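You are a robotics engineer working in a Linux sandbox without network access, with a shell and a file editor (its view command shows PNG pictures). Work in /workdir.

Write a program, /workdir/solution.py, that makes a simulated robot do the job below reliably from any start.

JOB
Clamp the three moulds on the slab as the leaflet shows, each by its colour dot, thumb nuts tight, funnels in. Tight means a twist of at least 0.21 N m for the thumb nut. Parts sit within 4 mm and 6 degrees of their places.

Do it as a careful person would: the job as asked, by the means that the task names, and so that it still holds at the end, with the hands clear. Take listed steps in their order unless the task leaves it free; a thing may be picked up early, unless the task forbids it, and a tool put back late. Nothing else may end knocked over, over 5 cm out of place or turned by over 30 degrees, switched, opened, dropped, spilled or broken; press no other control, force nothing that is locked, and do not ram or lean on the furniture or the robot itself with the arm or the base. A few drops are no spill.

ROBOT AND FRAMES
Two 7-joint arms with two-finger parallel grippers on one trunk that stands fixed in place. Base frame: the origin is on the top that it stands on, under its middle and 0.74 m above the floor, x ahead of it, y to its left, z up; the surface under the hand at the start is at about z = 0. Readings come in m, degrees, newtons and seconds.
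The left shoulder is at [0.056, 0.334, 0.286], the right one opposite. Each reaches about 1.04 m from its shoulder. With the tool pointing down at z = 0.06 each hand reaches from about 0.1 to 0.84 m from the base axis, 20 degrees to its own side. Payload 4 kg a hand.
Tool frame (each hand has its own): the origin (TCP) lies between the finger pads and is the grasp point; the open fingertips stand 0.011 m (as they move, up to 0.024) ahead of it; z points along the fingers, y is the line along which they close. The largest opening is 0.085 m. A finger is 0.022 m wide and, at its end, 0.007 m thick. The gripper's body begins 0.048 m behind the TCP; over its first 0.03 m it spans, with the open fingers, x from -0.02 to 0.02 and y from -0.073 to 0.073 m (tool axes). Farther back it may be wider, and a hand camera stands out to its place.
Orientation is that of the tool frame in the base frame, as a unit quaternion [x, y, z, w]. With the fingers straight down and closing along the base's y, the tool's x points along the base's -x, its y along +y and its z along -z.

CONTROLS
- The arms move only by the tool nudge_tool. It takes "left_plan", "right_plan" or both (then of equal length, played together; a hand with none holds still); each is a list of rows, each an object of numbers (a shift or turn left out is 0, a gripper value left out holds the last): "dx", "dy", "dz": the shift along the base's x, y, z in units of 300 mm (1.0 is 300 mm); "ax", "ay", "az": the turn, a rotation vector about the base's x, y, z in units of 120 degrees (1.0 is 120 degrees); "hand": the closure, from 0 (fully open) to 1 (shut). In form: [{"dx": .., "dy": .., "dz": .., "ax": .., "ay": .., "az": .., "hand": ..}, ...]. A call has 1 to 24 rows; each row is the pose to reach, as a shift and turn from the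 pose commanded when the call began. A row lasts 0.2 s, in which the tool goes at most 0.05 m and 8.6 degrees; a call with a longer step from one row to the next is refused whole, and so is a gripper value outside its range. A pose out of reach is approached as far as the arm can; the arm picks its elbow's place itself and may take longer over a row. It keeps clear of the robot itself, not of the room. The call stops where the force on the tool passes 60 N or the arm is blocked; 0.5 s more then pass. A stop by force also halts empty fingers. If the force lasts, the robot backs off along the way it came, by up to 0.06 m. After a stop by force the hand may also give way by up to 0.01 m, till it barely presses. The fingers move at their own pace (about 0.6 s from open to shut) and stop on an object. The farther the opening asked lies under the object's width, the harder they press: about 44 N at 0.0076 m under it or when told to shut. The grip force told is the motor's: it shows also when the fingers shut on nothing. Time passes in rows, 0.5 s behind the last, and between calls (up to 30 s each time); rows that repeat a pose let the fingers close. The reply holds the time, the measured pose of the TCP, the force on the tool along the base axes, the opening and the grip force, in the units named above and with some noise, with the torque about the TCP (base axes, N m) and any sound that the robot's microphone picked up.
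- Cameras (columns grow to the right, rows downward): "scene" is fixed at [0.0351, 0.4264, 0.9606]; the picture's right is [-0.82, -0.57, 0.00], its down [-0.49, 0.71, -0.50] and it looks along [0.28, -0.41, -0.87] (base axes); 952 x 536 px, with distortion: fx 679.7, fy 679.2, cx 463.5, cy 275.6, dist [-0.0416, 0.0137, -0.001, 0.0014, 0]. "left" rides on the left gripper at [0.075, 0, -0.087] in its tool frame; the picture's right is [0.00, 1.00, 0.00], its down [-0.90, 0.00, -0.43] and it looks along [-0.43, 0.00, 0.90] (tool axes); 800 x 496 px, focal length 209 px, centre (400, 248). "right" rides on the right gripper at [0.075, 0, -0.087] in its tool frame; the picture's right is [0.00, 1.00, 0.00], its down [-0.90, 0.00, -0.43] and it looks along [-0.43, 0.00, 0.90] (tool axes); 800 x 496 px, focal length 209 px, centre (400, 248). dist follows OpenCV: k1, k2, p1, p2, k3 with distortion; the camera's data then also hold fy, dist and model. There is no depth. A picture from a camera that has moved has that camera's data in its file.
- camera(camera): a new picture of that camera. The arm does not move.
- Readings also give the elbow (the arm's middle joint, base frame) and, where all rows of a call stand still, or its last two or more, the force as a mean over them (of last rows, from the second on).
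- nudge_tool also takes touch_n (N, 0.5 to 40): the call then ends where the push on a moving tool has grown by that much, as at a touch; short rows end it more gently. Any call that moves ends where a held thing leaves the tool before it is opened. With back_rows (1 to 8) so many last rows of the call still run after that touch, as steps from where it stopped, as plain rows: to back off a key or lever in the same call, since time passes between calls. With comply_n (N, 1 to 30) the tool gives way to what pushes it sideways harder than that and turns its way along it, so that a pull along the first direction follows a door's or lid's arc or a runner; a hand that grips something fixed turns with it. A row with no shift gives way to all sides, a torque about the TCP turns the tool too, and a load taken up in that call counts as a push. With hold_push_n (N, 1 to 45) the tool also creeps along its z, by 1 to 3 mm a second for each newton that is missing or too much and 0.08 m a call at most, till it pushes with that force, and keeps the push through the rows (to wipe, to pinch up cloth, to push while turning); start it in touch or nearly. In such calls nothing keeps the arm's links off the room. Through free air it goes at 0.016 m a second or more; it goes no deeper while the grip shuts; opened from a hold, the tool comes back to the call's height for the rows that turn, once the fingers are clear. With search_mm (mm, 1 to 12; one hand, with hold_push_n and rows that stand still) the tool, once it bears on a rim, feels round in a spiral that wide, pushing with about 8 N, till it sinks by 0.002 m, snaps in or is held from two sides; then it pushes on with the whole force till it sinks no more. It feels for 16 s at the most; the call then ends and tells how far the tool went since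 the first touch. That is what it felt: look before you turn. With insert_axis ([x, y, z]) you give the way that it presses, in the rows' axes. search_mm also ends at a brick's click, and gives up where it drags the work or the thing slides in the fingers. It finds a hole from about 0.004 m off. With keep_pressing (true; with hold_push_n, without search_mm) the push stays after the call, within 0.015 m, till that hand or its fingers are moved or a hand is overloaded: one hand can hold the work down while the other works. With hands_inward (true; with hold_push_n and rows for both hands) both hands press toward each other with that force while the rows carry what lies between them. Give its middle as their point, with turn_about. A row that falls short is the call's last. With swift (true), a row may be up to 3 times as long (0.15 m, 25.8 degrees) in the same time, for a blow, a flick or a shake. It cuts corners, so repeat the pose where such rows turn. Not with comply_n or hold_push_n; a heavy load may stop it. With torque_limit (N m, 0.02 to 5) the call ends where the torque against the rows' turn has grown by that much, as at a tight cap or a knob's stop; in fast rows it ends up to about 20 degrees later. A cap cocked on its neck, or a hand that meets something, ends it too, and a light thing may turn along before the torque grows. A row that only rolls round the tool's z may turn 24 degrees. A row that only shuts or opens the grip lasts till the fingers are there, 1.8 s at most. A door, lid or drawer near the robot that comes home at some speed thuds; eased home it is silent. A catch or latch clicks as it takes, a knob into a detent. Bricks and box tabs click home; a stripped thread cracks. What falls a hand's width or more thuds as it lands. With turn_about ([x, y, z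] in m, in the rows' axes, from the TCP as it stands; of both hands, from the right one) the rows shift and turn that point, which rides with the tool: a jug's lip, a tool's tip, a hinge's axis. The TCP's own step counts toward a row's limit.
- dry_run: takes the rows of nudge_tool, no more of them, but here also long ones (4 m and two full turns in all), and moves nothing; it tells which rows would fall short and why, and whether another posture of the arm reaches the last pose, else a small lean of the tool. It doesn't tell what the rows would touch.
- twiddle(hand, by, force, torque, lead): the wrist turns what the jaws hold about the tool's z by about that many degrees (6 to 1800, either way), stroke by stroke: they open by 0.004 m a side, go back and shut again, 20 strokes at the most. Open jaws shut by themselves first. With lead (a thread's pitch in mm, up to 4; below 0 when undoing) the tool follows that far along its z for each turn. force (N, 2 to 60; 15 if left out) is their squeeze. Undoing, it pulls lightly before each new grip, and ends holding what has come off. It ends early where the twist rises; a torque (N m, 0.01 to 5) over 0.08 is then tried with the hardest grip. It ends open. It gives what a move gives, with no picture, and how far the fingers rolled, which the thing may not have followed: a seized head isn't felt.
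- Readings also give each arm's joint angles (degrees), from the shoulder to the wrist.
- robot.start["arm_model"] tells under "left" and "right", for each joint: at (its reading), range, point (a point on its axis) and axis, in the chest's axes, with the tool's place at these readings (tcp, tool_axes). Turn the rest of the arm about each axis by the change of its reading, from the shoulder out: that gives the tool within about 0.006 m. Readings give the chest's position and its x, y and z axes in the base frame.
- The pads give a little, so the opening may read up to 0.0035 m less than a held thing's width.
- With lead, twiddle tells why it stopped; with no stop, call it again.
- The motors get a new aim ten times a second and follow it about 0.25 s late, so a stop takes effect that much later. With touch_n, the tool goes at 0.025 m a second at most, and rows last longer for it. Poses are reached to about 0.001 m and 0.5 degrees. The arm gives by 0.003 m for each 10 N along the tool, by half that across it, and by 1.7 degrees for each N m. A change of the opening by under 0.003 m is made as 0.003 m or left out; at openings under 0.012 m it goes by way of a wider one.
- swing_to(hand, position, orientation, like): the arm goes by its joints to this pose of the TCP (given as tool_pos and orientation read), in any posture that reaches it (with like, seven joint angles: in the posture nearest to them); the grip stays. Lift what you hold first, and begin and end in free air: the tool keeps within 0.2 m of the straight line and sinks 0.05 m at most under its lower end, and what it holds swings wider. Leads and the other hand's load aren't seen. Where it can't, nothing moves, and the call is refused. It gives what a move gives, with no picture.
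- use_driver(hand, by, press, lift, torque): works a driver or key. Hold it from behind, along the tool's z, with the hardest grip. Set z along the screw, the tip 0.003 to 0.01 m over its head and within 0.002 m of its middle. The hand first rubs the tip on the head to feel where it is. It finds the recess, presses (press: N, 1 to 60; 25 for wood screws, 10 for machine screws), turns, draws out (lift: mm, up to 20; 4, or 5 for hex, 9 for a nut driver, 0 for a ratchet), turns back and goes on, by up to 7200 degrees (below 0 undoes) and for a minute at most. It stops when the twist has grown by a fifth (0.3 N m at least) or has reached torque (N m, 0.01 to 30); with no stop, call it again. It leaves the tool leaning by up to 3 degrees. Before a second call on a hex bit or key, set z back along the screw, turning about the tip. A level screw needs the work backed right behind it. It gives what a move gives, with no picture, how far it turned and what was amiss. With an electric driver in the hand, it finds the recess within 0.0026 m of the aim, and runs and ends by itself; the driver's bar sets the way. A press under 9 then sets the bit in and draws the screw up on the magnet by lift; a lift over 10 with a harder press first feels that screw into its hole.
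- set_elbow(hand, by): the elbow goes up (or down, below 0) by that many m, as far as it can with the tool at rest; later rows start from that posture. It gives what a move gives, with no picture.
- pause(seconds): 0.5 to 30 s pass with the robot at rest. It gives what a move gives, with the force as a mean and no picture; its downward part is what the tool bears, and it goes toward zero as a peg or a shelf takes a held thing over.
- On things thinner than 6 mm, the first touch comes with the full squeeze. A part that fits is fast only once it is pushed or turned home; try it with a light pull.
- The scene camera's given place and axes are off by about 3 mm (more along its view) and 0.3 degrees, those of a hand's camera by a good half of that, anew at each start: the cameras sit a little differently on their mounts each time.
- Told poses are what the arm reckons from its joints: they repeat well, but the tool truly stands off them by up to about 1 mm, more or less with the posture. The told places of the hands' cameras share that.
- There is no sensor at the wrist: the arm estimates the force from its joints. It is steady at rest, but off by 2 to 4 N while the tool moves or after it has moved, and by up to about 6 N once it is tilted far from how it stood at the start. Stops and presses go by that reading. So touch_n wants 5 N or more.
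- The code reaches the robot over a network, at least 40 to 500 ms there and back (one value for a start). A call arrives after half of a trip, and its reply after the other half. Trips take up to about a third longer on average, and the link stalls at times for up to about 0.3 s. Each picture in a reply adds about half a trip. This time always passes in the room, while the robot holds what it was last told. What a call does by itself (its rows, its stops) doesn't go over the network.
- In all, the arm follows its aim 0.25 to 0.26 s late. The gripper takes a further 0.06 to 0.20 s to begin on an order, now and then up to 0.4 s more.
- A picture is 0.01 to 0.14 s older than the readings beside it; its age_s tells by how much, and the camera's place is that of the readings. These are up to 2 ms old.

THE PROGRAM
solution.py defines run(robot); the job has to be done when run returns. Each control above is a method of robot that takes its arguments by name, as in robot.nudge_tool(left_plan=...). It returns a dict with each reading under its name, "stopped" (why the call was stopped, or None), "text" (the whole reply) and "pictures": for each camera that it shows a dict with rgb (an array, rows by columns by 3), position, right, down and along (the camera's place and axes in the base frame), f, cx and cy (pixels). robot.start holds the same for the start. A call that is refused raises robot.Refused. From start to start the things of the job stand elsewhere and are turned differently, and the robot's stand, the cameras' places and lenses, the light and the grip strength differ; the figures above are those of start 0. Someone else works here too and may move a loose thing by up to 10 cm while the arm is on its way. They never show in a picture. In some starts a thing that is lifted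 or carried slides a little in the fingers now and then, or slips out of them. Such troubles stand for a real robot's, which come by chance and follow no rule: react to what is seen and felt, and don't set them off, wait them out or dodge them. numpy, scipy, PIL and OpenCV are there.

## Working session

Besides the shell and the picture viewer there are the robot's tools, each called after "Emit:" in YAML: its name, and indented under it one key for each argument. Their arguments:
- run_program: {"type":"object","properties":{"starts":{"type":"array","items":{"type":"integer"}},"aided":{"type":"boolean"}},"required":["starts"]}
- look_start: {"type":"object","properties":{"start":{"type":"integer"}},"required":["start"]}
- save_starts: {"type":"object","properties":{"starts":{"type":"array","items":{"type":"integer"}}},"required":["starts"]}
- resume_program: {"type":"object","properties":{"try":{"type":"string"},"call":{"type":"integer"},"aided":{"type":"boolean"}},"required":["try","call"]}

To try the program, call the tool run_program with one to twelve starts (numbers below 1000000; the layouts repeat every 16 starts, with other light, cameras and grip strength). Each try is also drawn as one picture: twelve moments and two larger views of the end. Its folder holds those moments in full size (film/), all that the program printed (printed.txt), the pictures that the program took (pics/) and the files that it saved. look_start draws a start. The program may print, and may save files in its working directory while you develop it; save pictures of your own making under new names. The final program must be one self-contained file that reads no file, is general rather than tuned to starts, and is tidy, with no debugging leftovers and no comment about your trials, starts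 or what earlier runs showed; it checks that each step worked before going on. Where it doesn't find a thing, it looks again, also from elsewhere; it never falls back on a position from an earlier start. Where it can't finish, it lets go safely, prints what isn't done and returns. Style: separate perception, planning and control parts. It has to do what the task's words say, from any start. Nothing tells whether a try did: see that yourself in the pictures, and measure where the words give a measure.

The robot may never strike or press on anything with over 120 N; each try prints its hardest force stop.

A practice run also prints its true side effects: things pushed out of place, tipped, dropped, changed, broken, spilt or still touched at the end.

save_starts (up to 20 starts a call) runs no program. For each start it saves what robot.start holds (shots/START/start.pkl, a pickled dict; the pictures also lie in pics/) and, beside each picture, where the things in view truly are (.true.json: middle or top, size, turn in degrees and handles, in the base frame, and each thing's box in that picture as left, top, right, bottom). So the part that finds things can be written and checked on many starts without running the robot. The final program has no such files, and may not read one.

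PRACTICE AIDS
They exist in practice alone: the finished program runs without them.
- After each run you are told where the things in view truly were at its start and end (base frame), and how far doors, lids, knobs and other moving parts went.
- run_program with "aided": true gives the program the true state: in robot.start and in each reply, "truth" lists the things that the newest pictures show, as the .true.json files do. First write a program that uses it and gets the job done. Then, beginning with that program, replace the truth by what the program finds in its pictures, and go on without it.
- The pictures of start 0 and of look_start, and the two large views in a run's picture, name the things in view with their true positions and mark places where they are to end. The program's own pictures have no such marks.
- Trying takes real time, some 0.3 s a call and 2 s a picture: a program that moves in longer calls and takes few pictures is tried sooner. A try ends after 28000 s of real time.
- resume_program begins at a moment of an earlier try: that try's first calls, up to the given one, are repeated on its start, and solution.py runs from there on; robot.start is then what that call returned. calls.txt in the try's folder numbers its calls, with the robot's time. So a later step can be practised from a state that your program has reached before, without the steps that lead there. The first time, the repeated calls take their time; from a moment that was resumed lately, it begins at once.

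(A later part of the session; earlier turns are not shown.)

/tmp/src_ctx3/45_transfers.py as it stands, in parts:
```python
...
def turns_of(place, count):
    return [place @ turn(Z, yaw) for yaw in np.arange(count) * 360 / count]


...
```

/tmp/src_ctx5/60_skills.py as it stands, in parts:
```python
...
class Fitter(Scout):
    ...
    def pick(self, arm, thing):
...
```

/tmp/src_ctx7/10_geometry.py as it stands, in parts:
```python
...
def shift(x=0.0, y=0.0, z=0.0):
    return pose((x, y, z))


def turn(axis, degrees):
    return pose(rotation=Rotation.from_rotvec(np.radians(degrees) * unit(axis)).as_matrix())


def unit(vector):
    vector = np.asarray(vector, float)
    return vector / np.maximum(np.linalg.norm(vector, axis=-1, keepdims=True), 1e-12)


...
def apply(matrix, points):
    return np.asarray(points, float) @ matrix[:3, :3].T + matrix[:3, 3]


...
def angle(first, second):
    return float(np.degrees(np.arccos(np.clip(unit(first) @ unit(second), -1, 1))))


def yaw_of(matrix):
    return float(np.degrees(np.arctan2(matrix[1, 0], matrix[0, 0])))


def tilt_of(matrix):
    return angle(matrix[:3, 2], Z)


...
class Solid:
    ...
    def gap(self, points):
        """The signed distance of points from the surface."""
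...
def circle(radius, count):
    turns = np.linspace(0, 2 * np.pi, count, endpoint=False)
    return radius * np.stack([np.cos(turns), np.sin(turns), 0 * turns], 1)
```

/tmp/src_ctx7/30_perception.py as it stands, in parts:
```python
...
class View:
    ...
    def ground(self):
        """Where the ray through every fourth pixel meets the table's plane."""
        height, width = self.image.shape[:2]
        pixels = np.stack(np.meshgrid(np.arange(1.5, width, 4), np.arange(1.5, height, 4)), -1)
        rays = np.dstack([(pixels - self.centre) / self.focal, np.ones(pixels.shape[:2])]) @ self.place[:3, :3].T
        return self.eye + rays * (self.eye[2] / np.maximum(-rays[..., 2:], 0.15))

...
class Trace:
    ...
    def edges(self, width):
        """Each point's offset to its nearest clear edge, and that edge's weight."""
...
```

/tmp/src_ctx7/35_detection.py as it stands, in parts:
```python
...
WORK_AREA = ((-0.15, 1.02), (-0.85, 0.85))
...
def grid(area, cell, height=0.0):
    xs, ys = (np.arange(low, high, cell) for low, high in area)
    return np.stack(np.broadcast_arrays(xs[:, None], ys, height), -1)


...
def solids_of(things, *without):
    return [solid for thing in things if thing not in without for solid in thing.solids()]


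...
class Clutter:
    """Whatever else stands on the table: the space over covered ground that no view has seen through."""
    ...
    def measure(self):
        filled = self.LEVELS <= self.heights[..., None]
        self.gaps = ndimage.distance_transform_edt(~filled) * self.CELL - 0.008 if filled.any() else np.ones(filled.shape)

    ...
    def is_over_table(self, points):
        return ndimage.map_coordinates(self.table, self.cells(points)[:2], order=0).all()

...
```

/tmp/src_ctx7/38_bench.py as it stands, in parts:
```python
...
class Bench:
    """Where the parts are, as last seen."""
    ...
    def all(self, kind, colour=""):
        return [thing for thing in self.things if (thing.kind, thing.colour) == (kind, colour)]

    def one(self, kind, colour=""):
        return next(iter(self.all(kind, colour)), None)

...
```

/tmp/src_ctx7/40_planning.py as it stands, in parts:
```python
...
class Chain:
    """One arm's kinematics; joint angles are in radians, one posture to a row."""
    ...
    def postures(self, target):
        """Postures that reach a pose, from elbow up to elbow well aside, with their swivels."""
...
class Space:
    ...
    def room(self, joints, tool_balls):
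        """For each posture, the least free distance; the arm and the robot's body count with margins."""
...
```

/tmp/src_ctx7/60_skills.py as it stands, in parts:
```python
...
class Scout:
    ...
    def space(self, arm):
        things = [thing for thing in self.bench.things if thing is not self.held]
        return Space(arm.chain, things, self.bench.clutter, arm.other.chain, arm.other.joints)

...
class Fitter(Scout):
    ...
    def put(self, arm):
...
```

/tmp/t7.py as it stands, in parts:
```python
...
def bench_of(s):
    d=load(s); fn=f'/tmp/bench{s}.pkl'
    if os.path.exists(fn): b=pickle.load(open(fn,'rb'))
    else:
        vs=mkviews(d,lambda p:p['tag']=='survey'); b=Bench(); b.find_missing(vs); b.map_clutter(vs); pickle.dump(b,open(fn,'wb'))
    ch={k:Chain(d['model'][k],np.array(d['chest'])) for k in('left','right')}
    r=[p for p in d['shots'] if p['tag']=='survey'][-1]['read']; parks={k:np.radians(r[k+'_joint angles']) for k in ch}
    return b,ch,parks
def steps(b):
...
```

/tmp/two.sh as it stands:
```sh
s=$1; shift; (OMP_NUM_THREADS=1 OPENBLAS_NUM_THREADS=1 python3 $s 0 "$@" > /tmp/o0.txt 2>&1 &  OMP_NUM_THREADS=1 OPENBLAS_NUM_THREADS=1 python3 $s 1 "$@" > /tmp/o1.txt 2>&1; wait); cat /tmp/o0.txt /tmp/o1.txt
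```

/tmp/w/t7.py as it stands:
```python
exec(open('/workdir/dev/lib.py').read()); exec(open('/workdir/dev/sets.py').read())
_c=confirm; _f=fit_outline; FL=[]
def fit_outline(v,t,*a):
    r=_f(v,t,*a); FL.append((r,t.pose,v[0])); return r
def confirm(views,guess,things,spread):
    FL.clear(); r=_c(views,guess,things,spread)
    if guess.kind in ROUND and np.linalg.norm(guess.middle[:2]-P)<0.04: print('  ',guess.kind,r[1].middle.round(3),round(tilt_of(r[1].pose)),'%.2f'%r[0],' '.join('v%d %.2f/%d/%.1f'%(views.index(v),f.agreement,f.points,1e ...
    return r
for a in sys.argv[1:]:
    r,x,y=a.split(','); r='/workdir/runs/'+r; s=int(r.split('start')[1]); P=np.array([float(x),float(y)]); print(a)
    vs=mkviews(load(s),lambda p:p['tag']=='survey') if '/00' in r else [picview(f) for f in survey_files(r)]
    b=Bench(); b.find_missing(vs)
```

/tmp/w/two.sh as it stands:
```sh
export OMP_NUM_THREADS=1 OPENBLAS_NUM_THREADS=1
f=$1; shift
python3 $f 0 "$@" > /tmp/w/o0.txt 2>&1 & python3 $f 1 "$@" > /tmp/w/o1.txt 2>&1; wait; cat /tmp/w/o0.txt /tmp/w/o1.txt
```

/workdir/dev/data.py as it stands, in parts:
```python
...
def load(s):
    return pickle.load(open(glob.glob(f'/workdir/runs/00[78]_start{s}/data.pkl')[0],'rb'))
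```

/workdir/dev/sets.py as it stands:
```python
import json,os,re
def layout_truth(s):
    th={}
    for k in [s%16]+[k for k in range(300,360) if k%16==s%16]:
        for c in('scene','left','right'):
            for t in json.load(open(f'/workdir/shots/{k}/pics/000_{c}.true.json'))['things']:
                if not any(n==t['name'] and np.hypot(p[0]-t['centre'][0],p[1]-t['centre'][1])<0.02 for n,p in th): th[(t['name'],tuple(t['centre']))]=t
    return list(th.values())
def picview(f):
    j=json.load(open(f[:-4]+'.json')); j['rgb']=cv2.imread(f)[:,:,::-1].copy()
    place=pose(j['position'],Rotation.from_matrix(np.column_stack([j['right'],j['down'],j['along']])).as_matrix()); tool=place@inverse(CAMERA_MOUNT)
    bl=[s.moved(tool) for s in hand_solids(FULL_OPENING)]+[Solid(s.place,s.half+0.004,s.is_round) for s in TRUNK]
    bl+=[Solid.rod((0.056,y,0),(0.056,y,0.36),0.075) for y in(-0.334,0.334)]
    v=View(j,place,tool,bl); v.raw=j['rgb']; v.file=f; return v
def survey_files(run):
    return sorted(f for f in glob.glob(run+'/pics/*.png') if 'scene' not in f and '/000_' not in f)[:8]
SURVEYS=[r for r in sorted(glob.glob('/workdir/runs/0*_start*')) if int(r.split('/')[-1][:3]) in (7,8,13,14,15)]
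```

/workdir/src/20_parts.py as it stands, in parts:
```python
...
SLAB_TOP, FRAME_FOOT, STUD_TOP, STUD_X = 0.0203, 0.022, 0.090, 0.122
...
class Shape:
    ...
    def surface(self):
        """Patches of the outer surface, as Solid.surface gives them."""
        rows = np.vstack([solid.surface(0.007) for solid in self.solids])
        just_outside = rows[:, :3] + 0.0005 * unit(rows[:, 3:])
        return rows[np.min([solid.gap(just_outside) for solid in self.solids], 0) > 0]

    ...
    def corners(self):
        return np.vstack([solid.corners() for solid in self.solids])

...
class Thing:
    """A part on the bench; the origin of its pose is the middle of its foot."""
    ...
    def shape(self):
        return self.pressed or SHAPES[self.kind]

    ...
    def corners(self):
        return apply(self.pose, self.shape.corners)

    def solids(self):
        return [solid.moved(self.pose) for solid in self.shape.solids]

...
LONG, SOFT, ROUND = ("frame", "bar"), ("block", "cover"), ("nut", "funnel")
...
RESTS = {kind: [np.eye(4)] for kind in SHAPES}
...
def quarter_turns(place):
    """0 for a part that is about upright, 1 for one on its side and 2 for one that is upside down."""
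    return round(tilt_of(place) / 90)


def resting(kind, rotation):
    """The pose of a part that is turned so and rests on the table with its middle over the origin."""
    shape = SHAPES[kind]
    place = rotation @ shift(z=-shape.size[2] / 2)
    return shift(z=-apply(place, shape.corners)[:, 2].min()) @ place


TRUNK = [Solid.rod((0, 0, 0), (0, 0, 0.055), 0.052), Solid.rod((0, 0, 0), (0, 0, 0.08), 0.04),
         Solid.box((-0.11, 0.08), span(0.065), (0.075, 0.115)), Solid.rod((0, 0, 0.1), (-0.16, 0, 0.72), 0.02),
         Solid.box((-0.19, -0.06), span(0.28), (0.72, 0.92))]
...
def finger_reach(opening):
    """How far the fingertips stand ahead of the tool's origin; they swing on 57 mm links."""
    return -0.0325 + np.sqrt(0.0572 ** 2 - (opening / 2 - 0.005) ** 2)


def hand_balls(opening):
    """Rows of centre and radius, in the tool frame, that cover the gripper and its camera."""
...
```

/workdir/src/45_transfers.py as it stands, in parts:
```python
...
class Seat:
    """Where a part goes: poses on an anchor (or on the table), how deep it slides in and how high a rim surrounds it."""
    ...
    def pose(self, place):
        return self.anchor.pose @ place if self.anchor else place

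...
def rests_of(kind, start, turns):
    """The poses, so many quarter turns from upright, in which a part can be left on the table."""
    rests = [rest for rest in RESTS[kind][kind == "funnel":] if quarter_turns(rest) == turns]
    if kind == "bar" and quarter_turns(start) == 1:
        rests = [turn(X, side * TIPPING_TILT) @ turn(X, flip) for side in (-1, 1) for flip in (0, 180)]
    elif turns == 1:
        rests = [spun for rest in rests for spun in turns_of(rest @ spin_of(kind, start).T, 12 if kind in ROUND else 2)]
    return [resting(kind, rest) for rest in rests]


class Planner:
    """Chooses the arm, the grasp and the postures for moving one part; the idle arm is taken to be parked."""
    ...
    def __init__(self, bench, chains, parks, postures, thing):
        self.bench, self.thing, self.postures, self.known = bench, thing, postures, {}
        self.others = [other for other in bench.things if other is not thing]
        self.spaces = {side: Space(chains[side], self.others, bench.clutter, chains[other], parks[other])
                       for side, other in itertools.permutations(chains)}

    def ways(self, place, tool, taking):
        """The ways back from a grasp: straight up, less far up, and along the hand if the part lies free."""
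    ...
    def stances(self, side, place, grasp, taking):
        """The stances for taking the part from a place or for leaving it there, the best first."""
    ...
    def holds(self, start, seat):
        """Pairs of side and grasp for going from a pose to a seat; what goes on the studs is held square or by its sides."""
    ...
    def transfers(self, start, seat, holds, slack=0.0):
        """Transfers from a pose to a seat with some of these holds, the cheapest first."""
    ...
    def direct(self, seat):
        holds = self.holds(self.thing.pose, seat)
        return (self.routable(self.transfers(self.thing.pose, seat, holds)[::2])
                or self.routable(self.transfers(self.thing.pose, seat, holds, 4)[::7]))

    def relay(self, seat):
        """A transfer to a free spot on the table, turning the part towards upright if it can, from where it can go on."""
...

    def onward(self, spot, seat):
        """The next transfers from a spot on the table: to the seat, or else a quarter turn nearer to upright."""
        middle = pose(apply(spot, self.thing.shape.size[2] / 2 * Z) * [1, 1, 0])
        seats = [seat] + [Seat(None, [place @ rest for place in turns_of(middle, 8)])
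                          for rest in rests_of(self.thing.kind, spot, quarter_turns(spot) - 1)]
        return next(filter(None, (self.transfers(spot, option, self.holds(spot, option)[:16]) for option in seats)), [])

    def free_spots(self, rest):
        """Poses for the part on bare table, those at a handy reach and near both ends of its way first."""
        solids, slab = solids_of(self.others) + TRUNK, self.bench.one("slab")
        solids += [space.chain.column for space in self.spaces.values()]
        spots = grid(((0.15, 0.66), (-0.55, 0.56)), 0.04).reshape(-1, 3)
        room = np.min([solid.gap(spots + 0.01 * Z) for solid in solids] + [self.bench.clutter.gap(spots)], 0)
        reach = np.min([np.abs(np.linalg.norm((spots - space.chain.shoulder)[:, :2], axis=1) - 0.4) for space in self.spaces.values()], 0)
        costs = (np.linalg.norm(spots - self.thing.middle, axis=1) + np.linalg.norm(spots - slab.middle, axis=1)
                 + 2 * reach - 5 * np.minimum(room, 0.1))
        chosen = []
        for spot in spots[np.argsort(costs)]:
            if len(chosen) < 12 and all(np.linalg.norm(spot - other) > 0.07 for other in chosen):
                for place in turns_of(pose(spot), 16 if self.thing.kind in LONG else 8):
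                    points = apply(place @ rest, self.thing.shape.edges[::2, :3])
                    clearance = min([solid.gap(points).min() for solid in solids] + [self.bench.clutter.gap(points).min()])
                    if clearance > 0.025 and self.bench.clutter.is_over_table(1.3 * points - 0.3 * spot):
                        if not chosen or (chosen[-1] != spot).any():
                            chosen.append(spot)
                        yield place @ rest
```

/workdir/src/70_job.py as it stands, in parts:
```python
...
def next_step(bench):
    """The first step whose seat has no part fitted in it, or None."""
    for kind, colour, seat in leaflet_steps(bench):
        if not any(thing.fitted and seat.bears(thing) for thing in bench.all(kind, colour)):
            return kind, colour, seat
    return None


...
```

```bash
cd /workdir; cat > /tmp/w/f2.py <<'EOF'
exec(open('/tmp/t7.py').read().split('for s in map')[0])
def state(f):
    d=pickle.load(open(f,'rb')); b=Bench(); b.things=[Thing(*t) for t in d['things']]; b.dots=d['dots']
    c=Clutter.__new__(Clutter); c.ground=grid(WORK_AREA,c.CELL); c.heights=d['heights']; c.table=d['table']; c.measure(); b.clutter=c
    ch={k:Chain(d['model'][k],np.array(d['chest'])) for k in('left','right')}
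    return b,ch,d['parks'],d
def go(b,ch,parks,t,seat):
    out=[]
    for k in range(5):
        t0=time.time(); P=Planner(b,ch,parks,dict(parks),t); tr=P.direct(seat) or P.relay(seat)
        if tr is None: out.append('FAIL %.0fs'%(time.time()-t0)); break
        t.pose=tr.seat.pose(tr.place)
        out.append('%s w%.0f at%s c%.1f l%d/%d ->t%.0f %.0fs'%(tr.side[0],tr.grasp.width*1e3,(1e3*apply(tr.grasp.tool,finger_reach(tr.grasp.width)*Z)).round().astype(int).tolist(),tr.cost,angle(tr.pick.tool[:3,2],-Z)+.5,angle(tr.put.tool[:3,2],-Z)+.5,tilt_of(t.pose),time.time()-t0))
        if tr.seat is seat: break
    return '; '.join(out)
if __name__=='__main__':
  part=int(sys.argv[1]); rng=np.random.default_rng(part)
  if part==0:
    b,ch,parks,d=state('/workdir/runs/021_start245/s007.pkl'); t=b.one('frame')
    for sg in (108,-108):
        t.pose=shift(0.157,-0.018)@turn(Z,144)@resting('frame',turn(X,sg))
        print(sg,t.pose[:3,2].round(2),go(b,ch,parks,t,next_step(b)[2]),flush=True)
  for s in ((161,163,166),(168,170,172,174))[part]:
    for ri in (1,2,3):
        b,ch,parks=bench_of(s); t=b.one('frame'); t.pose=pose(t.middle*[1,1,0])@turn(Z,yaw_of(t.pose))@resting('frame',RESTS['frame'][ri])
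        print(s,ri,go(b,ch,parks,t,next_step(b)[2]),flush=True)
EOF
timeout 570 bash /tmp/w/two.sh /tmp/w/f2.py || cat /tmp/w/o0.txt /tmp/w/o1.txt
```

```text
108 [ 0.56  0.77 -0.31] FAIL 9s
-108 [-0.56 -0.77 -0.31] FAIL 6s
161 1 l w9 at[-30, -6, 10] c13.2 l63/45 ->t0 5s; l w54 at[0, 0, 3] c1.3 l0/0 ->t0 0s
161 2 l w9 at[-30, 8, 12] c12.9 l48/60 ->t0 12s; r w54 at[0, 0, 3] c0.5 l0/0 ->t0 1s
161 3 l w9 at[-30, -5, 14] c20.3 l30/42 ->t108 19s; l w26 at[-122, -8, 26] c13.7 l48/60 ->t0 7s; l w54 at[-2, 0, 5] c1.7 l15/15 ->t0 1s
163 1 l w26 at[-122, -9, 31] c17.8 l18/18 ->t108 14s; l w9 at[30, -8, 12] c12.8 l48/60 ->t0 4s; l w54 at[0, 0, 3] c0.8 l0/0 ->t0 1s
163 2 l w26 at[-122, 9, 31] c17.8 l18/18 ->t108 20s; r w26 at[122, 6, 25] c12.8 l63/45 ->t0 7s; l w54 at[0, 0, 3] c0.5 l0/0 ->t0 1s
163 3 r w9 at[-30, -5, 14] c20.4 l30/42 ->t108 17s; r w26 at[-122, -6, 25] c12.3 l63/45 ->t0 5s; l w54 at[0, 0, 3] c0.5 l0/0 ->t0 0s
166 1 l w9 at[30, -8, 12] c13.6 l48/60 ->t0 8s; l w54 at[-2, 0, 5] c1.7 l15/15 ->t0 1s
166 2 l w9 at[30, 8, 12] c13.7 l48/60 ->t0 7s; l w54 at[-2, 0, 5] c1.7 l15/15 ->t0 1s
166 3 r w9 at[-30, -5, 14] c20.4 l30/42 ->t108 14s; r w26 at[-122, -9, 31] c17.8 l18/18 ->t108 32s; r w26 at[-122, -9, 31] c17.8 l18/18 ->t108 32s; r w26 at[-122, -9, 31] c17.8 l18/18 ->t108 32s; r w26 at[-122, -9, 31] c17.8 l18/18 ->t108 31s
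168 1 r w26 at[-122, -8, 26] c13.4 l48/60 ->t0 5s; r w54 at[0, 0, 3] c0.5 l0/0 ->t0 0s
168 2 l w9 at[30, 8, 12] c13.0 l48/60 ->t0 5s; r w54 at[0, 0, 3] c0.8 l0/0 ->t0 0s
168 3 r w9 at[-30, -5, 14] c20.6 l30/42 ->t108 15s; l w26 at[-122, -8, 26] c12.4 l48/60 ->t0 4s; r w54 at[0, 0, 3] c0.7 l0/0 ->t0 1s
170 1 r w26 at[122, -9, 31] c17.1 l18/18 ->t108 23s; l w9 at[30, -8, 12] c12.5 l48/60 ->t0 11s; r w54 at[0, 0, 3] c0.9 l0/0 ->t0 0s
170 2 l w26 at[122, 8, 26] c12.9 l48/60 ->t0 6s; r w54 at[0, 0, 3] c0.9 l0/0 ->t0 1s
170 3 l w9 at[30, -5, 14] c20.3 l30/42 ->t108 16s; l w9 at[30, -8, 12] c12.5 l48/60 ->t0 11s; r w54 at[0, 0, 3] c0.9 l0/0 ->t0 0s
172 1 l w26 at[-122, -9, 31] c17.5 l18/18 ->t108 10s; l w26 at[122, -8, 26] c12.5 l48/60 ->t0 5s; r w54 at[0, 0, 3] c0.6 l0/0 ->t0 1s
172 2 l w9 at[30, 8, 12] c12.2 l48/60 ->t0 6s; r w54 at[0, 0, 3] c0.5 l0/0 ->t0 0s
172 3 l w9 at[30, 5, 14] c21.0 l30/42 ->t108 12s; l w26 at[-122, 8, 26] c12.0 l48/60 ->t0 5s; r w54 at[0, 0, 3] c0.6 l0/0 ->t0 1s
174 1 l w9 at[30, -8, 12] c12.5 l48/60 ->t0 6s; r w54 at[0, 0, 3] c0.6 l0/0 ->t0 1s
174 2 l w26 at[-122, 9, 31] c17.3 l18/18 ->t108 23s; r w26 at[-122, 9, 31] c17.1 l18/18 ->t108 24s; l w9 at[-30, 8, 12] c12.4 l48/60 ->t0 4s; r w54 at[0, 0, 3] c0.7 l0/0 ->t0 1s
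174 3 r w9 at[-30, -5, 14] c20.0 l30/42 ->t108 18s; r w9 at[-30, -8, 12] c12.2 l48/60 ->t0 5s; r w54 at[0, 0, 3] c0.6 l0/0 ->t0 1s
```

```bash
cd /workdir; cat > /tmp/w/f3.py <<'EOF'
__name__='x'
exec(open('/tmp/w/f2.py').read())
b,ch,parks,d=state('/workdir/runs/021_start245/s007.pkl'); t=b.one('frame')
t.pose=shift(0.157,-0.018)@turn(Z,144)@resting('frame',turn(X,108))
P=Planner(b,ch,parks,dict(parks),t)
print('own clearance', min(s.gap(t.corners).min() for s in TRUNK), b.clutter.gap(t.corners).min(), (b.clutter.heights>=0).sum())
for cnt in (0,1):
  for rest in rests_of('frame',t.pose,cnt)[:2]:
    H=P.holds(t.pose,Seat(None,[rest])); print(cnt,len(H))
    for side,g in H:
        tool=t.pose@g.tool; sp=P.spaces[side]; j,_=sp.chain.postures(tool)
        r=sp.room(j,hand_balls(g.width+0.006)).max() if len(j) else None
        st=P.stances(side,t.pose,g,True)
        if r is not None and r>-0.003: print(side,round(g.width*1e3),(1e3*g.tool[:3,3]).round(),tool[:3,2].round(2),round(g.cost,1),len(j),round(r,4),len(st))
EOF
python3 /tmp/w/f3.py
```

```text
own clearance -0.0038007128878156486 0.5265144825215012 147
0 32
left 9 [-30.  14.  24.] [-0.44 -0.6  -0.67] 10.4 1 0.0106 0
right 9 [-30.  14.  24.] [-0.44 -0.6  -0.67] 10.4 7 0.0106 0
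left 9 [30. 14. 24.] [-0.44 -0.6  -0.67] 10.4 5 0.0106 0
right 9 [30. 14. 24.] [-0.44 -0.6  -0.67] 10.4 8 0.0106 0
1 108
left 26 [-122.   15.   31.] [-0.18 -0.25 -0.95] 5.2 9 -0.001 0
right 26 [-122.   15.   31.] [-0.18 -0.25 -0.95] 5.2 8 -0.001 0
right 26 [122.  15.  31.] [-0.18 -0.25 -0.95] 5.2 8 0.0047 0
left 26 [-122.   15.   31.] [-0.18 -0.25 -0.95] 5.2 9 0.0035 0
right 26 [-122.   15.   31.] [-0.18 -0.25 -0.95] 5.2 9 0.0035 0
left 12 [ 0. 16.  6.] [-0.18 -0.25 -0.95] 5.7 9 0.0038 0
right 12 [ 0. 16.  6.] [-0.18 -0.25 -0.95] 5.7 9 0.0038 0
left 12 [-0. 16.  6.] [-0.18 -0.25 -0.95] 5.7 9 0.0145 0
right 12 [-0. 16.  6.] [-0.18 -0.25 -0.95] 5.7 9 0.0145 0
left 12 [-4. 15.  6.] [-0.38 -0.09 -0.92] 6.3 9 0.0123 0
right 12 [-4. 15.  6.] [-0.38 -0.09 -0.92] 6.3 9 0.0123 0
left 12 [ 4. 15.  6.] [ 0.03 -0.39 -0.92] 6.3 3 -0.0018 0
right 12 [ 4. 15.  6.] [ 0.03 -0.39 -0.92] 6.3 8 -0.0018 0
left 12 [-4. 15.  6.] [-0.38 -0.09 -0.92] 6.3 9 0.0123 0
right 12 [-4. 15.  6.] [-0.38 -0.09 -0.92] 6.3 9 0.0123 0
left 12 [-30.  16.   6.] [-0.18 -0.25 -0.95] 6.7 9 0.0145 0
right 12 [-30.  16.   6.] [-0.18 -0.25 -0.95] 6.7 9 0.0145 0
left 12 [-30.  16.   6.] [-0.18 -0.25 -0.95] 6.7 9 0.0145 0
right 12 [-30.  16.   6.] [-0.18 -0.25 -0.95] 6.7 9 0.0145 0
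left 12 [30. 16.  6.] [-0.18 -0.25 -0.95] 6.7 8 0.0056 0
right 12 [30. 16.  6.] [-0.18 -0.25 -0.95] 6.7 9 0.0056 0
left 12 [30. 16.  6.] [-0.18 -0.25 -0.95] 6.7 8 0.0066 0
right 12 [30. 16.  6.] [-0.18 -0.25 -0.95] 6.7 9 0.0066 0
left 12 [-34.  15.   6.] [-0.38 -0.09 -0.92] 7.3 9 0.0123 0
right 12 [-34.  15.   6.] [-0.38 -0.09 -0.92] 7.3 9 0.0123 0
left 12 [-26.  15.   6.] [ 0.03 -0.39 -0.92] 7.3 8 0.0123 0
right 12 [-26.  15.   6.] [ 0.03 -0.39 -0.92] 7.3 9 0.0123 0
left 12 [26. 15.  6.] [-0.38 -0.09 -0.92] 7.3 9 0.0123 0
right 12 [26. 15.  6.] [-0.38 -0.09 -0.92] 7.3 9 0.0123 0
left 12 [-34.  15.   6.] [-0.38 -0.09 -0.92] 7.3 9 0.0123 0
right 12 [-34.  15.   6.] [-0.38 -0.09 -0.92] 7.3 9 0.0123 0
left 12 [26. 15.  6.] [-0.38 -0.09 -0.92] 7.3 9 0.0123 0
right 12 [26. 15.  6.] [-0.38 -0.09 -0.92] 7.3 9 0.0123 0
left 12 [-60.  16.   6.] [-0.18 -0.25 -0.95] 7.7 9 0.0145 0
right 12 [-60.  16.   6.] [-0.18 -0.25 -0.95] 7.7 9 0.0145 0
left 12 [-60.  16.   6.] [-0.18 -0.25 -0.95] 7.7 9 0.0145 0
right 12 [-60.  16.   6.] [-0.18 -0.25 -0.95] 7.7 9 0.0145 0
left 12 [-64.  15.   6.] [-0.38 -0.09 -0.92] 8.3 9 0.0123 0
right 12 [-64.  15.   6.] [-0.38 -0.09 -0.92] 8.3 9 0.0123 0
left 12 [-56.  15.   6.] [ 0.03 -0.39 -0.92] 8.3 8 0.0123 0
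right 12 [-56.  15.   6.] [ 0.03 -0.39 -0.92] 8.3 9 0.0123 0
left 12 [56. 15.  6.] [-0.38 -0.09 -0.92] 8.3 9 -0.0022 0
right 12 [56. 15.  6.] [-0.38 -0.09 -0.92] 8.3 9 -0.0022 0
left 12 [-56.  15.   6.] [ 0.03 -0.39 -0.92] 8.3 9 0.0123 0
right 12 [-56.  15.   6.] [ 0.03 -0.39 -0.92] 8.3 9 0.0123 0
left 12 [-64.  15.   6.] [-0.38 -0.09 -0.92] 8.3 9 0.0123 0
right 12 [-64.  15.   6.] [-0.38 -0.09 -0.92] 8.3 9 0.0123 0
left 12 [56. 15.  6.] [-0.38 -0.09 -0.92] 8.3 9 -0.0022 0
right 12 [56. 15.  6.] [-0.38 -0.09 -0.92] 8.3 9 -0.0022 0
1 0
```

```bash
cd /workdir; ls -d runs/013_*; python3 /tmp/d1.py; ls /tmp/bench*.pkl; grep -l "no way" runs/0*/log.txt
```

```text
runs/013_start177
runs/013_start180
runs/013_start181
runs/013_start182
runs/013_start183
runs/013_start188
runs/013_start190
runs/013_start191
cover 177.0:t180 z0 r4 v3; 177.3:t0 z0 r2 v3; 180.0:t0 z0 r7 v3; 180.3:t90 z0 r7 v3; 181.0:t0 z0 r8 v3; 181.2:t90 z0 r7 v3; 182.1:t22 z0 r3 v3; 182.2:t0 z12 r4 v3; 183.0:t0 z0 r12 v3; 183.1:t180 z0 r9 v3; 183.2:t0 z0 r8 v3; 188.0:t0 z0 r17 v3; 188.1:t0 z0 r3 v3; 190.2:t180 z0 r5 v3; 191.0:t90 z0 r4 v3; 191.3:t180 z0 r6 v3
block 177.1:t0 z0 r7 v3; 177.2:t0 z0 r11 v3; 180.1:t0 z0 r3 v3; 180.2:t0 z0 r6 v3; 181.1:t0 z0 r6 v3; 181.3:t169 z-6 r9 v3; 182.0:t169 z-6 r5 v3; 182.3:t0 z0 r2 v3; 188.2:t0 z0 r5 v3; 190.0:t0 z0 r4 v3; 190.1:t0 z0 r2 v3; 191.1:t169 z-6 r5 v3; 191.2:t0 z12 r5 v3
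nut 177.4:t0 z0 r8 v3; 177.5:t0 z0 r22 v3; 180.4:t0 z0 r8 v3; 180.5:t0 z0 r4 v3; 181.4:t0 z0 r6 v2; 181.5:t0 z0 r17 v2; 182.4:t180 z0 r20 v3; 182.5:t0 z0 r25 v3; 183.3:t180 z0 r26 v3; 183.4:t0 z0 r11 v3; 188.3:t0 z0 r7 v3; 188.4:t90 z-6 r19 v3; 190.3:t0 z0 r9 v3; 190.4:t0 z0 r9 v3; 191.4:t90 z-6 r9 v3
frame 177.6:t0 z0 r6 v3; 180.8:t0 z0 r1 v3; 181.8:t26 z0 r6 v3; 182.8:t6 z0 r4 v3; 183.7:t0 z0 r1 v3; 188.7:t0 z0 r1 v3; 190.6:t0 z0 r2 v3; 191.7:t7 z0 r5 v3
bar 177.7:t180 z0 r3 v3; 180.9:t0 z0 r3 v3; 181.9:t0 z0 r1 v3; 182.9:t0 z0 r3 v3; 183.8:t90 z0 r6 v3; 188.8:t0 z0 r3 v3; 190.7:t62 z0 r7 v3
funnel 180.6:t65 z-20 r9 v3; 180.7:t65 z-20 r5 v3; 181.6:t65 z-20 r0 v3; 181.7:t65 z-20 r1 v3; 182.6:t65 z-20 r11 v3; 182.7:t65 z-19 r2 v3; 183.5:t180 z0 r8 v3; 183.6:t180 z0 r20 v3; 188.5:t65 z-16 r23 v3; 188.6:t180 z0 r16 v3; 190.5:t87 z-2 r2 v3; 191.5:t107 z-1 r8 v3; 191.6:t65 z-19 r6 v3
/tmp/bench160.pkl
/tmp/bench161.pkl
/tmp/bench162.pkl
/tmp/bench163.pkl
/tmp/bench164.pkl
/tmp/bench165.pkl
/tmp/bench166.pkl
/tmp/bench167.pkl
/tmp/bench168.pkl
/tmp/bench169.pkl
/tmp/bench170.pkl
/tmp/bench171.pkl
/tmp/bench172.pkl
/tmp/bench173.pkl
/tmp/bench174.pkl
/tmp/bench175.pkl
runs/012_start172/log.txt
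runs/014_start192/log.txt
runs/014_start193/log.txt
runs/014_start194/log.txt
runs/014_start195/log.txt
runs/014_start201/log.txt
runs/014_start205/log.txt
runs/021_start245/log.txt
```

```bash
cd /workdir; python3 - <<'EOF'
def sub(f,a,b):
    s=open(f).read(); assert s.count(a)==1,(f,a,s.count(a)); open(f,'w').write(s.replace(a,b))
T='src/45_transfers.py'
sub(T,'''    elif turns == 1:
''','''    elif turns == 1 and kind != "frame":
''')
s=open(T).read()
i=s.index('    def onward(self')
s=s[:i]+'''    def onward(self, spot, seat):
        """The next transfers from a spot on the table: to the seat, or else a quarter turn nearer to upright."""
        middle = pose(apply(spot, self.thing.shape.size[2] / 2 * Z) * [1, 1, 0])
        seats = [seat] + [Seat(None, list(filter(self.is_free, turns_of(middle, 8) @ rest)))
                          for rest in rests_of(self.thing.kind, spot, quarter_turns(spot) - 1)]
        return next(filter(None, (self.transfers(spot, option, self.holds(spot, option)[:16]) for option in seats if option.places)), [])

    def is_free(self, place):
        """Whether the part would lie on bare table in this pose, well clear of everything."""
        points, clutter = apply(place, self.thing.shape.edges[::2, :3]), self.bench.clutter
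        return (all(obstacle.gap(points).min() > 0.025 for obstacle in self.obstacles)
                and clutter.is_over_table(1.3 * points - 0.3 * points.mean(0)))

    def free_spots(self, rest):
        """Poses for the part on bare table: where it is, then those at a handy reach and near both ends of its way."""
        spots, slab = grid(((0.15, 0.66), (-0.55, 0.56)), 0.04).reshape(-1, 3), self.bench.one("slab")
        room = np.min([obstacle.gap(spots + 0.01 * Z) for obstacle in self.obstacles], 0)
        reach = np.min([np.abs(np.linalg.norm((spots - space.chain.shoulder)[:, :2], axis=1) - 0.4) for space in self.spaces.values()], 0)
        costs = (np.linalg.norm(spots - self.thing.middle, axis=1) + np.linalg.norm(spots - slab.middle, axis=1)
                 + 2 * reach - 5 * np.minimum(room, 0.1))
        chosen = []
        for spot in [self.thing.middle * [1, 1, 0], *spots[np.argsort(costs)]]:
            if len(chosen) < 12 and all(np.linalg.norm(spot - other) > 0.07 for other in chosen):
                places = list(filter(self.is_free, turns_of(pose(spot), 16 if self.thing.kind in LONG else 8) @ rest))
                chosen += [spot] * bool(places)
                yield from places


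'''
open(T,'w').write(s)
sub(T,'''                       for side, other in itertools.permutations(chains)}
''','''                       for side, other in itertools.permutations(chains)}
        self.obstacles = solids_of(self.others) + TRUNK + [chain.column for chain in chains.values()] + [bench.clutter]
''')
EOF
cat > /tmp/w/p1.py <<'EOF'
__name__='x'
exec(open('/tmp/w/f2.py').read())
part=int(sys.argv[1]); only=[int(a) for a in sys.argv[2:]]
KINDS=['frame','block','cover','bar','nut','funnel']
PR={'frame':[.5,.2,.2,.1],'block':[.5,.1,.1,.3],'cover':[.5,.12,.13,.25],'bar':[.7,.3],'nut':[.6,.2,.2],'funnel':[0,.65,.1,.25]}
def case(n):
    rng=np.random.default_rng(n); s=160+rng.integers(16); kind=KINDS[n%6]; b,ch,parks=bench_of(s)
    skip=rng.integers({'block':3,'cover':3,'nut':2,'funnel':3}.get(kind,1))
    for t,seat in steps(b):
        if t.kind==kind and seat.anchor.kind!='holder':
            if skip==0: break
            skip-=1
        t.pose=seat.pose(seat.places[0]); t.fitted=seat.anchor.kind!='holder'
    slab=b.one('slab'); goal=seat.pose(seat.places[0]); others=[o for o in b.things if o is not t]
    obst=solids_of(others)+TRUNK+[c.column for c in ch.values()]
    pts0=np.vstack([t.shape.surface[::2,:3],t.shape.corners])
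    for _ in range(300):
        u=min(rng.uniform(0.1,1.3),1); xy=(1-u)*t.middle[:2]+u*goal[:2,3]+rng.normal(0,0.045 if kind in LONG else 0.06,2)
        ri=rng.choice(len(PR[kind]),p=PR[kind]); yaw=yaw_of(goal)+rng.normal(0,25) if kind in LONG else rng.uniform(0,360)
        rest=turn(Z,yaw)@resting(kind,RESTS[kind][ri]@turn(Z,rng.uniform(0,360)*(kind in ROUND)))
        on=slab.solids()[0].gap(np.r_[xy,0.01])<-0.012
        d=unit(np.r_[rng.normal(size=2),0])
        for k in range(1 if on else 25):
            p=shift(*xy,SLAB_TOP*on)@pose(d*0.002*k)@rest; pts=apply(p,pts0)
            if min(o.gap(pts).min() for o in obst)>-0.0002 and b.clutter.gap(pts).min()>0 and b.clutter.is_over_table(pts):
                t.pose=p; return s,b,ch,parks,t,seat,ri,on,k
for n in (only or range(1000))[part::2]:
    s,b,ch,parks,t,seat,ri,on,k=case(n); m=t.middle.round(3)
    print(n,s,t.kind,ri,'slab' if on else 'touch' if k else 'free',m,go(b,ch,parks,t,seat),flush=True)
EOF
(timeout 1500 bash /tmp/w/two.sh /tmp/w/p1.py > /dev/null 2>&1 &) ; sleep 560; cat /tmp/w/o0.txt /tmp/w/o1.txt | wc -l; grep -h -E "FAIL|Error|;.*;.*;.*;" /tmp/w/o0.txt /tmp/w/o1.txt | cut -c1-200
```

```text
99
36 166 frame 2 touch [0.398 0.259 0.022] r w26 at[122, 9, 31] c18.2 l18/18 ->t108 12s; r w26 at[122, 9, 31] c17.8 l18/18 ->t108 31s; r w26 at[122, 9, 31] c17.8 l18/18 ->t108 31s; r w26 at[122, 9, 31] 
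9 166 bar 1 touch [0.407 0.005 0.016] r w12 at[0, -8, 6] c12.0 l0/32 ->t122 3s; l w12 at[0, -8, 6] c20.4 l32/32 ->t122 5s; l w12 at[0, -8, 6] c20.4 l32/32 ->t122 5s; l w12 at[0, -8, 6] c20.4 l32/32 ->
17 171 funnel 1 touch [ 0.133 -0.053  0.013] FAIL 15s
21 164 bar 0 touch [ 0.304 -0.159  0.006] FAIL 3s
27 160 bar 1 free [ 0.352 -0.204  0.016] r w12 at[0, -8, 6] c12.6 l0/32 ->t122 4s; r w12 at[0, -8, 6] c20.2 l32/32 ->t122 4s; r w12 at[0, -8, 6] c20.2 l32/32 ->t122 4s; r w12 at[0, -8, 6] c20.2 l32/32
45 174 bar 1 free [ 0.362 -0.089  0.016] l w12 at[0, -8, 6] c12.6 l0/32 ->t122 5s; r w12 at[0, -8, 6] c20.9 l32/32 ->t122 5s; r w12 at[0, -8, 6] c20.9 l32/32 ->t122 5s; r w12 at[0, -8, 6] c20.9 l32/32
51 166 bar 1 free [ 0.276 -0.013  0.016] r w12 at[2, -6, 4] c13.5 l15/35 ->t122 4s; l w12 at[0, -8, 6] c21.1 l32/32 ->t122 4s; l w12 at[0, -8, 6] c21.1 l32/32 ->t122 4s; l w12 at[0, -8, 6] c21.1 l32/3
63 167 bar 1 touch [0.359 0.033 0.016] FAIL 7s
75 170 bar 1 touch [ 0.354 -0.058  0.016] r w12 at[0, -8, 6] c12.6 l0/32 ->t122 5s; l w12 at[0, -8, 6] c20.6 l32/32 ->t122 5s; l w12 at[0, -8, 6] c20.6 l32/32 ->t122 5s; l w12 at[0, -8, 6] c20.6 l32/3
111 167 bar 1 free [ 0.48  -0.159  0.016] l w12 at[0, -8, 6] c12.3 l0/32 ->t122 4s; l w12 at[0, -8, 6] c20.8 l32/32 ->t122 5s; l w12 at[0, -8, 6] c20.8 l32/32 ->t122 5s; l w12 at[0, -8, 6] c20.8 l32/3
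129 168 bar 1 free [ 0.342 -0.011  0.016] l w12 at[0, -8, 6] c12.4 l0/32 ->t122 5s; l w12 at[0, -8, 6] c20.6 l32/32 ->t122 6s; l w12 at[0, -8, 6] c20.6 l32/32 ->t122 6s; l w12 at[0, -8, 6] c20.6 l32/3
```

```bash
cd /workdir; sed -i 's|        if tr.seat is seat: break|        if tr.seat is seat: break\n        if t.kind=="bar": t.pose=pose(t.middle*[1,1,0])@turn(Z,yaw_of(t.pose))|' /tmp/w/f2.py; sleep 570; cat /tmp/w/o0.txt /tmp/w/o1.txt | wc -l; grep -h -E "FAIL|Error|;.*;.*;.*;" /tmp/w/o0.txt /tmp/w/o1.txt | grep -v "t122" | cut -c1-200
```

```text
217
36 166 frame 2 touch [0.398 0.259 0.022] r w26 at[122, 9, 31] c18.2 l18/18 ->t108 12s; r w26 at[122, 9, 31] c17.8 l18/18 ->t108 31s; r w26 at[122, 9, 31] c17.8 l18/18 ->t108 31s; r w26 at[122, 9, 31] 
72 175 frame 2 free [ 0.315 -0.016  0.022] FAIL 8s
76 169 nut 0 touch [ 0.33  -0.096  0.008] FAIL 3s
17 171 funnel 1 touch [ 0.133 -0.053  0.013] FAIL 15s
21 164 bar 0 touch [ 0.304 -0.159  0.006] FAIL 3s
63 167 bar 1 touch [0.359 0.033 0.016] FAIL 7s
261 167 bar 1 touch [ 0.383 -0.099  0.016] FAIL 7s
```

```bash
cd /workdir; cat > /tmp/w/p2.py <<'EOF'
exec(open('/tmp/w/p1.py').read().split('for n in (only')[0].replace("part=int(sys.argv[1]); only=[int(a) for a in sys.argv[2:]]",""))
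def plot(b,ch,t,label,R=0.25,N=400):
    im=np.full((N,N,3),(70,110,70),np.uint8); c=t.middle
    px=lambda P:np.int32(np.stack([N/2-(P[...,1]-c[1])*N/2/R,N/2-(P[...,0]-c[0])*N/2/R],-1))
    for p in b.clutter.ground[b.clutter.heights>=0]: cv2.circle(im,tuple(px(p).tolist()),4,(90,0,90),-1)
    items=[(s,(40,40,40)) for s in TRUNK[:3]+[k.column for k in ch.values()]]+[(s,(0,0,255) if o is t else {'grey':(150,150,150),'wood':(100,170,210),'brown':(60,90,150),'pink':(180,130,230),'blue':(220,140,60),'yellow':(40,210,230)}[o.material]) for o in b.things for s in o.solids()]
    for s,col in sorted(items,key=lambda i:i[0].corners()[:,2].max()):
        h=cv2.convexHull(px(s.corners())); cv2.fillConvexPoly(im,h,col); cv2.polylines(im,[h],True,(0,0,0))
    cv2.putText(im,label,(5,15),0,0.5,(255,255,255)); return im
if sys.argv[1]=='plot':
    ims=[]
    for n in map(int,sys.argv[2:]):
        s,b,ch,parks,t,seat,ri,on,k=case(n); ims.append(plot(b,ch,t,'%d %s %d'%(n,t.kind,ri)))
    ims+=[ims[0]*0]*(-len(ims)%4); cv2.imwrite('/tmp/a.png',np.vstack([np.hstack(ims[i:i+4]) for i in range(0,len(ims),4)]))
EOF
sleep 330; grep -h -E "FAIL|Error|;.*;.*;.*;" /tmp/w/o0.txt /tmp/w/o1.txt | grep -v "t122" | cut -c1-100; cat /tmp/w/o0.txt /tmp/w/o1.txt > /tmp/w/p1_first.txt; wc -l /tmp/w/p1_first.txt; python3 /tmp/w/p2.py plot $(grep -h -E "FAIL|Error|;.*;.*;.*;" /tmp/w/p1_first.txt | grep -v "t122" | cut -d' ' -f1)
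```

```text
36 166 frame 2 touch [0.398 0.259 0.022] r w26 at[122, 9, 31] c18.2 l18/18 ->t108 12s; r w26 at[122,
72 175 frame 2 free [ 0.315 -0.016  0.022] FAIL 8s
76 169 nut 0 touch [ 0.33  -0.096  0.008] FAIL 3s
172 165 nut 2 free [0.146 0.046 0.009] FAIL 5s
17 171 funnel 1 touch [ 0.133 -0.053  0.013] FAIL 15s
21 164 bar 0 touch [ 0.304 -0.159  0.006] FAIL 3s
63 167 bar 1 touch [0.359 0.033 0.016] FAIL 7s
261 167 bar 1 touch [ 0.383 -0.099  0.016] FAIL 7s
297 163 bar 1 touch [0.096 0.024 0.016] FAIL 12s
281 /tmp/w/p1_first.txt
```

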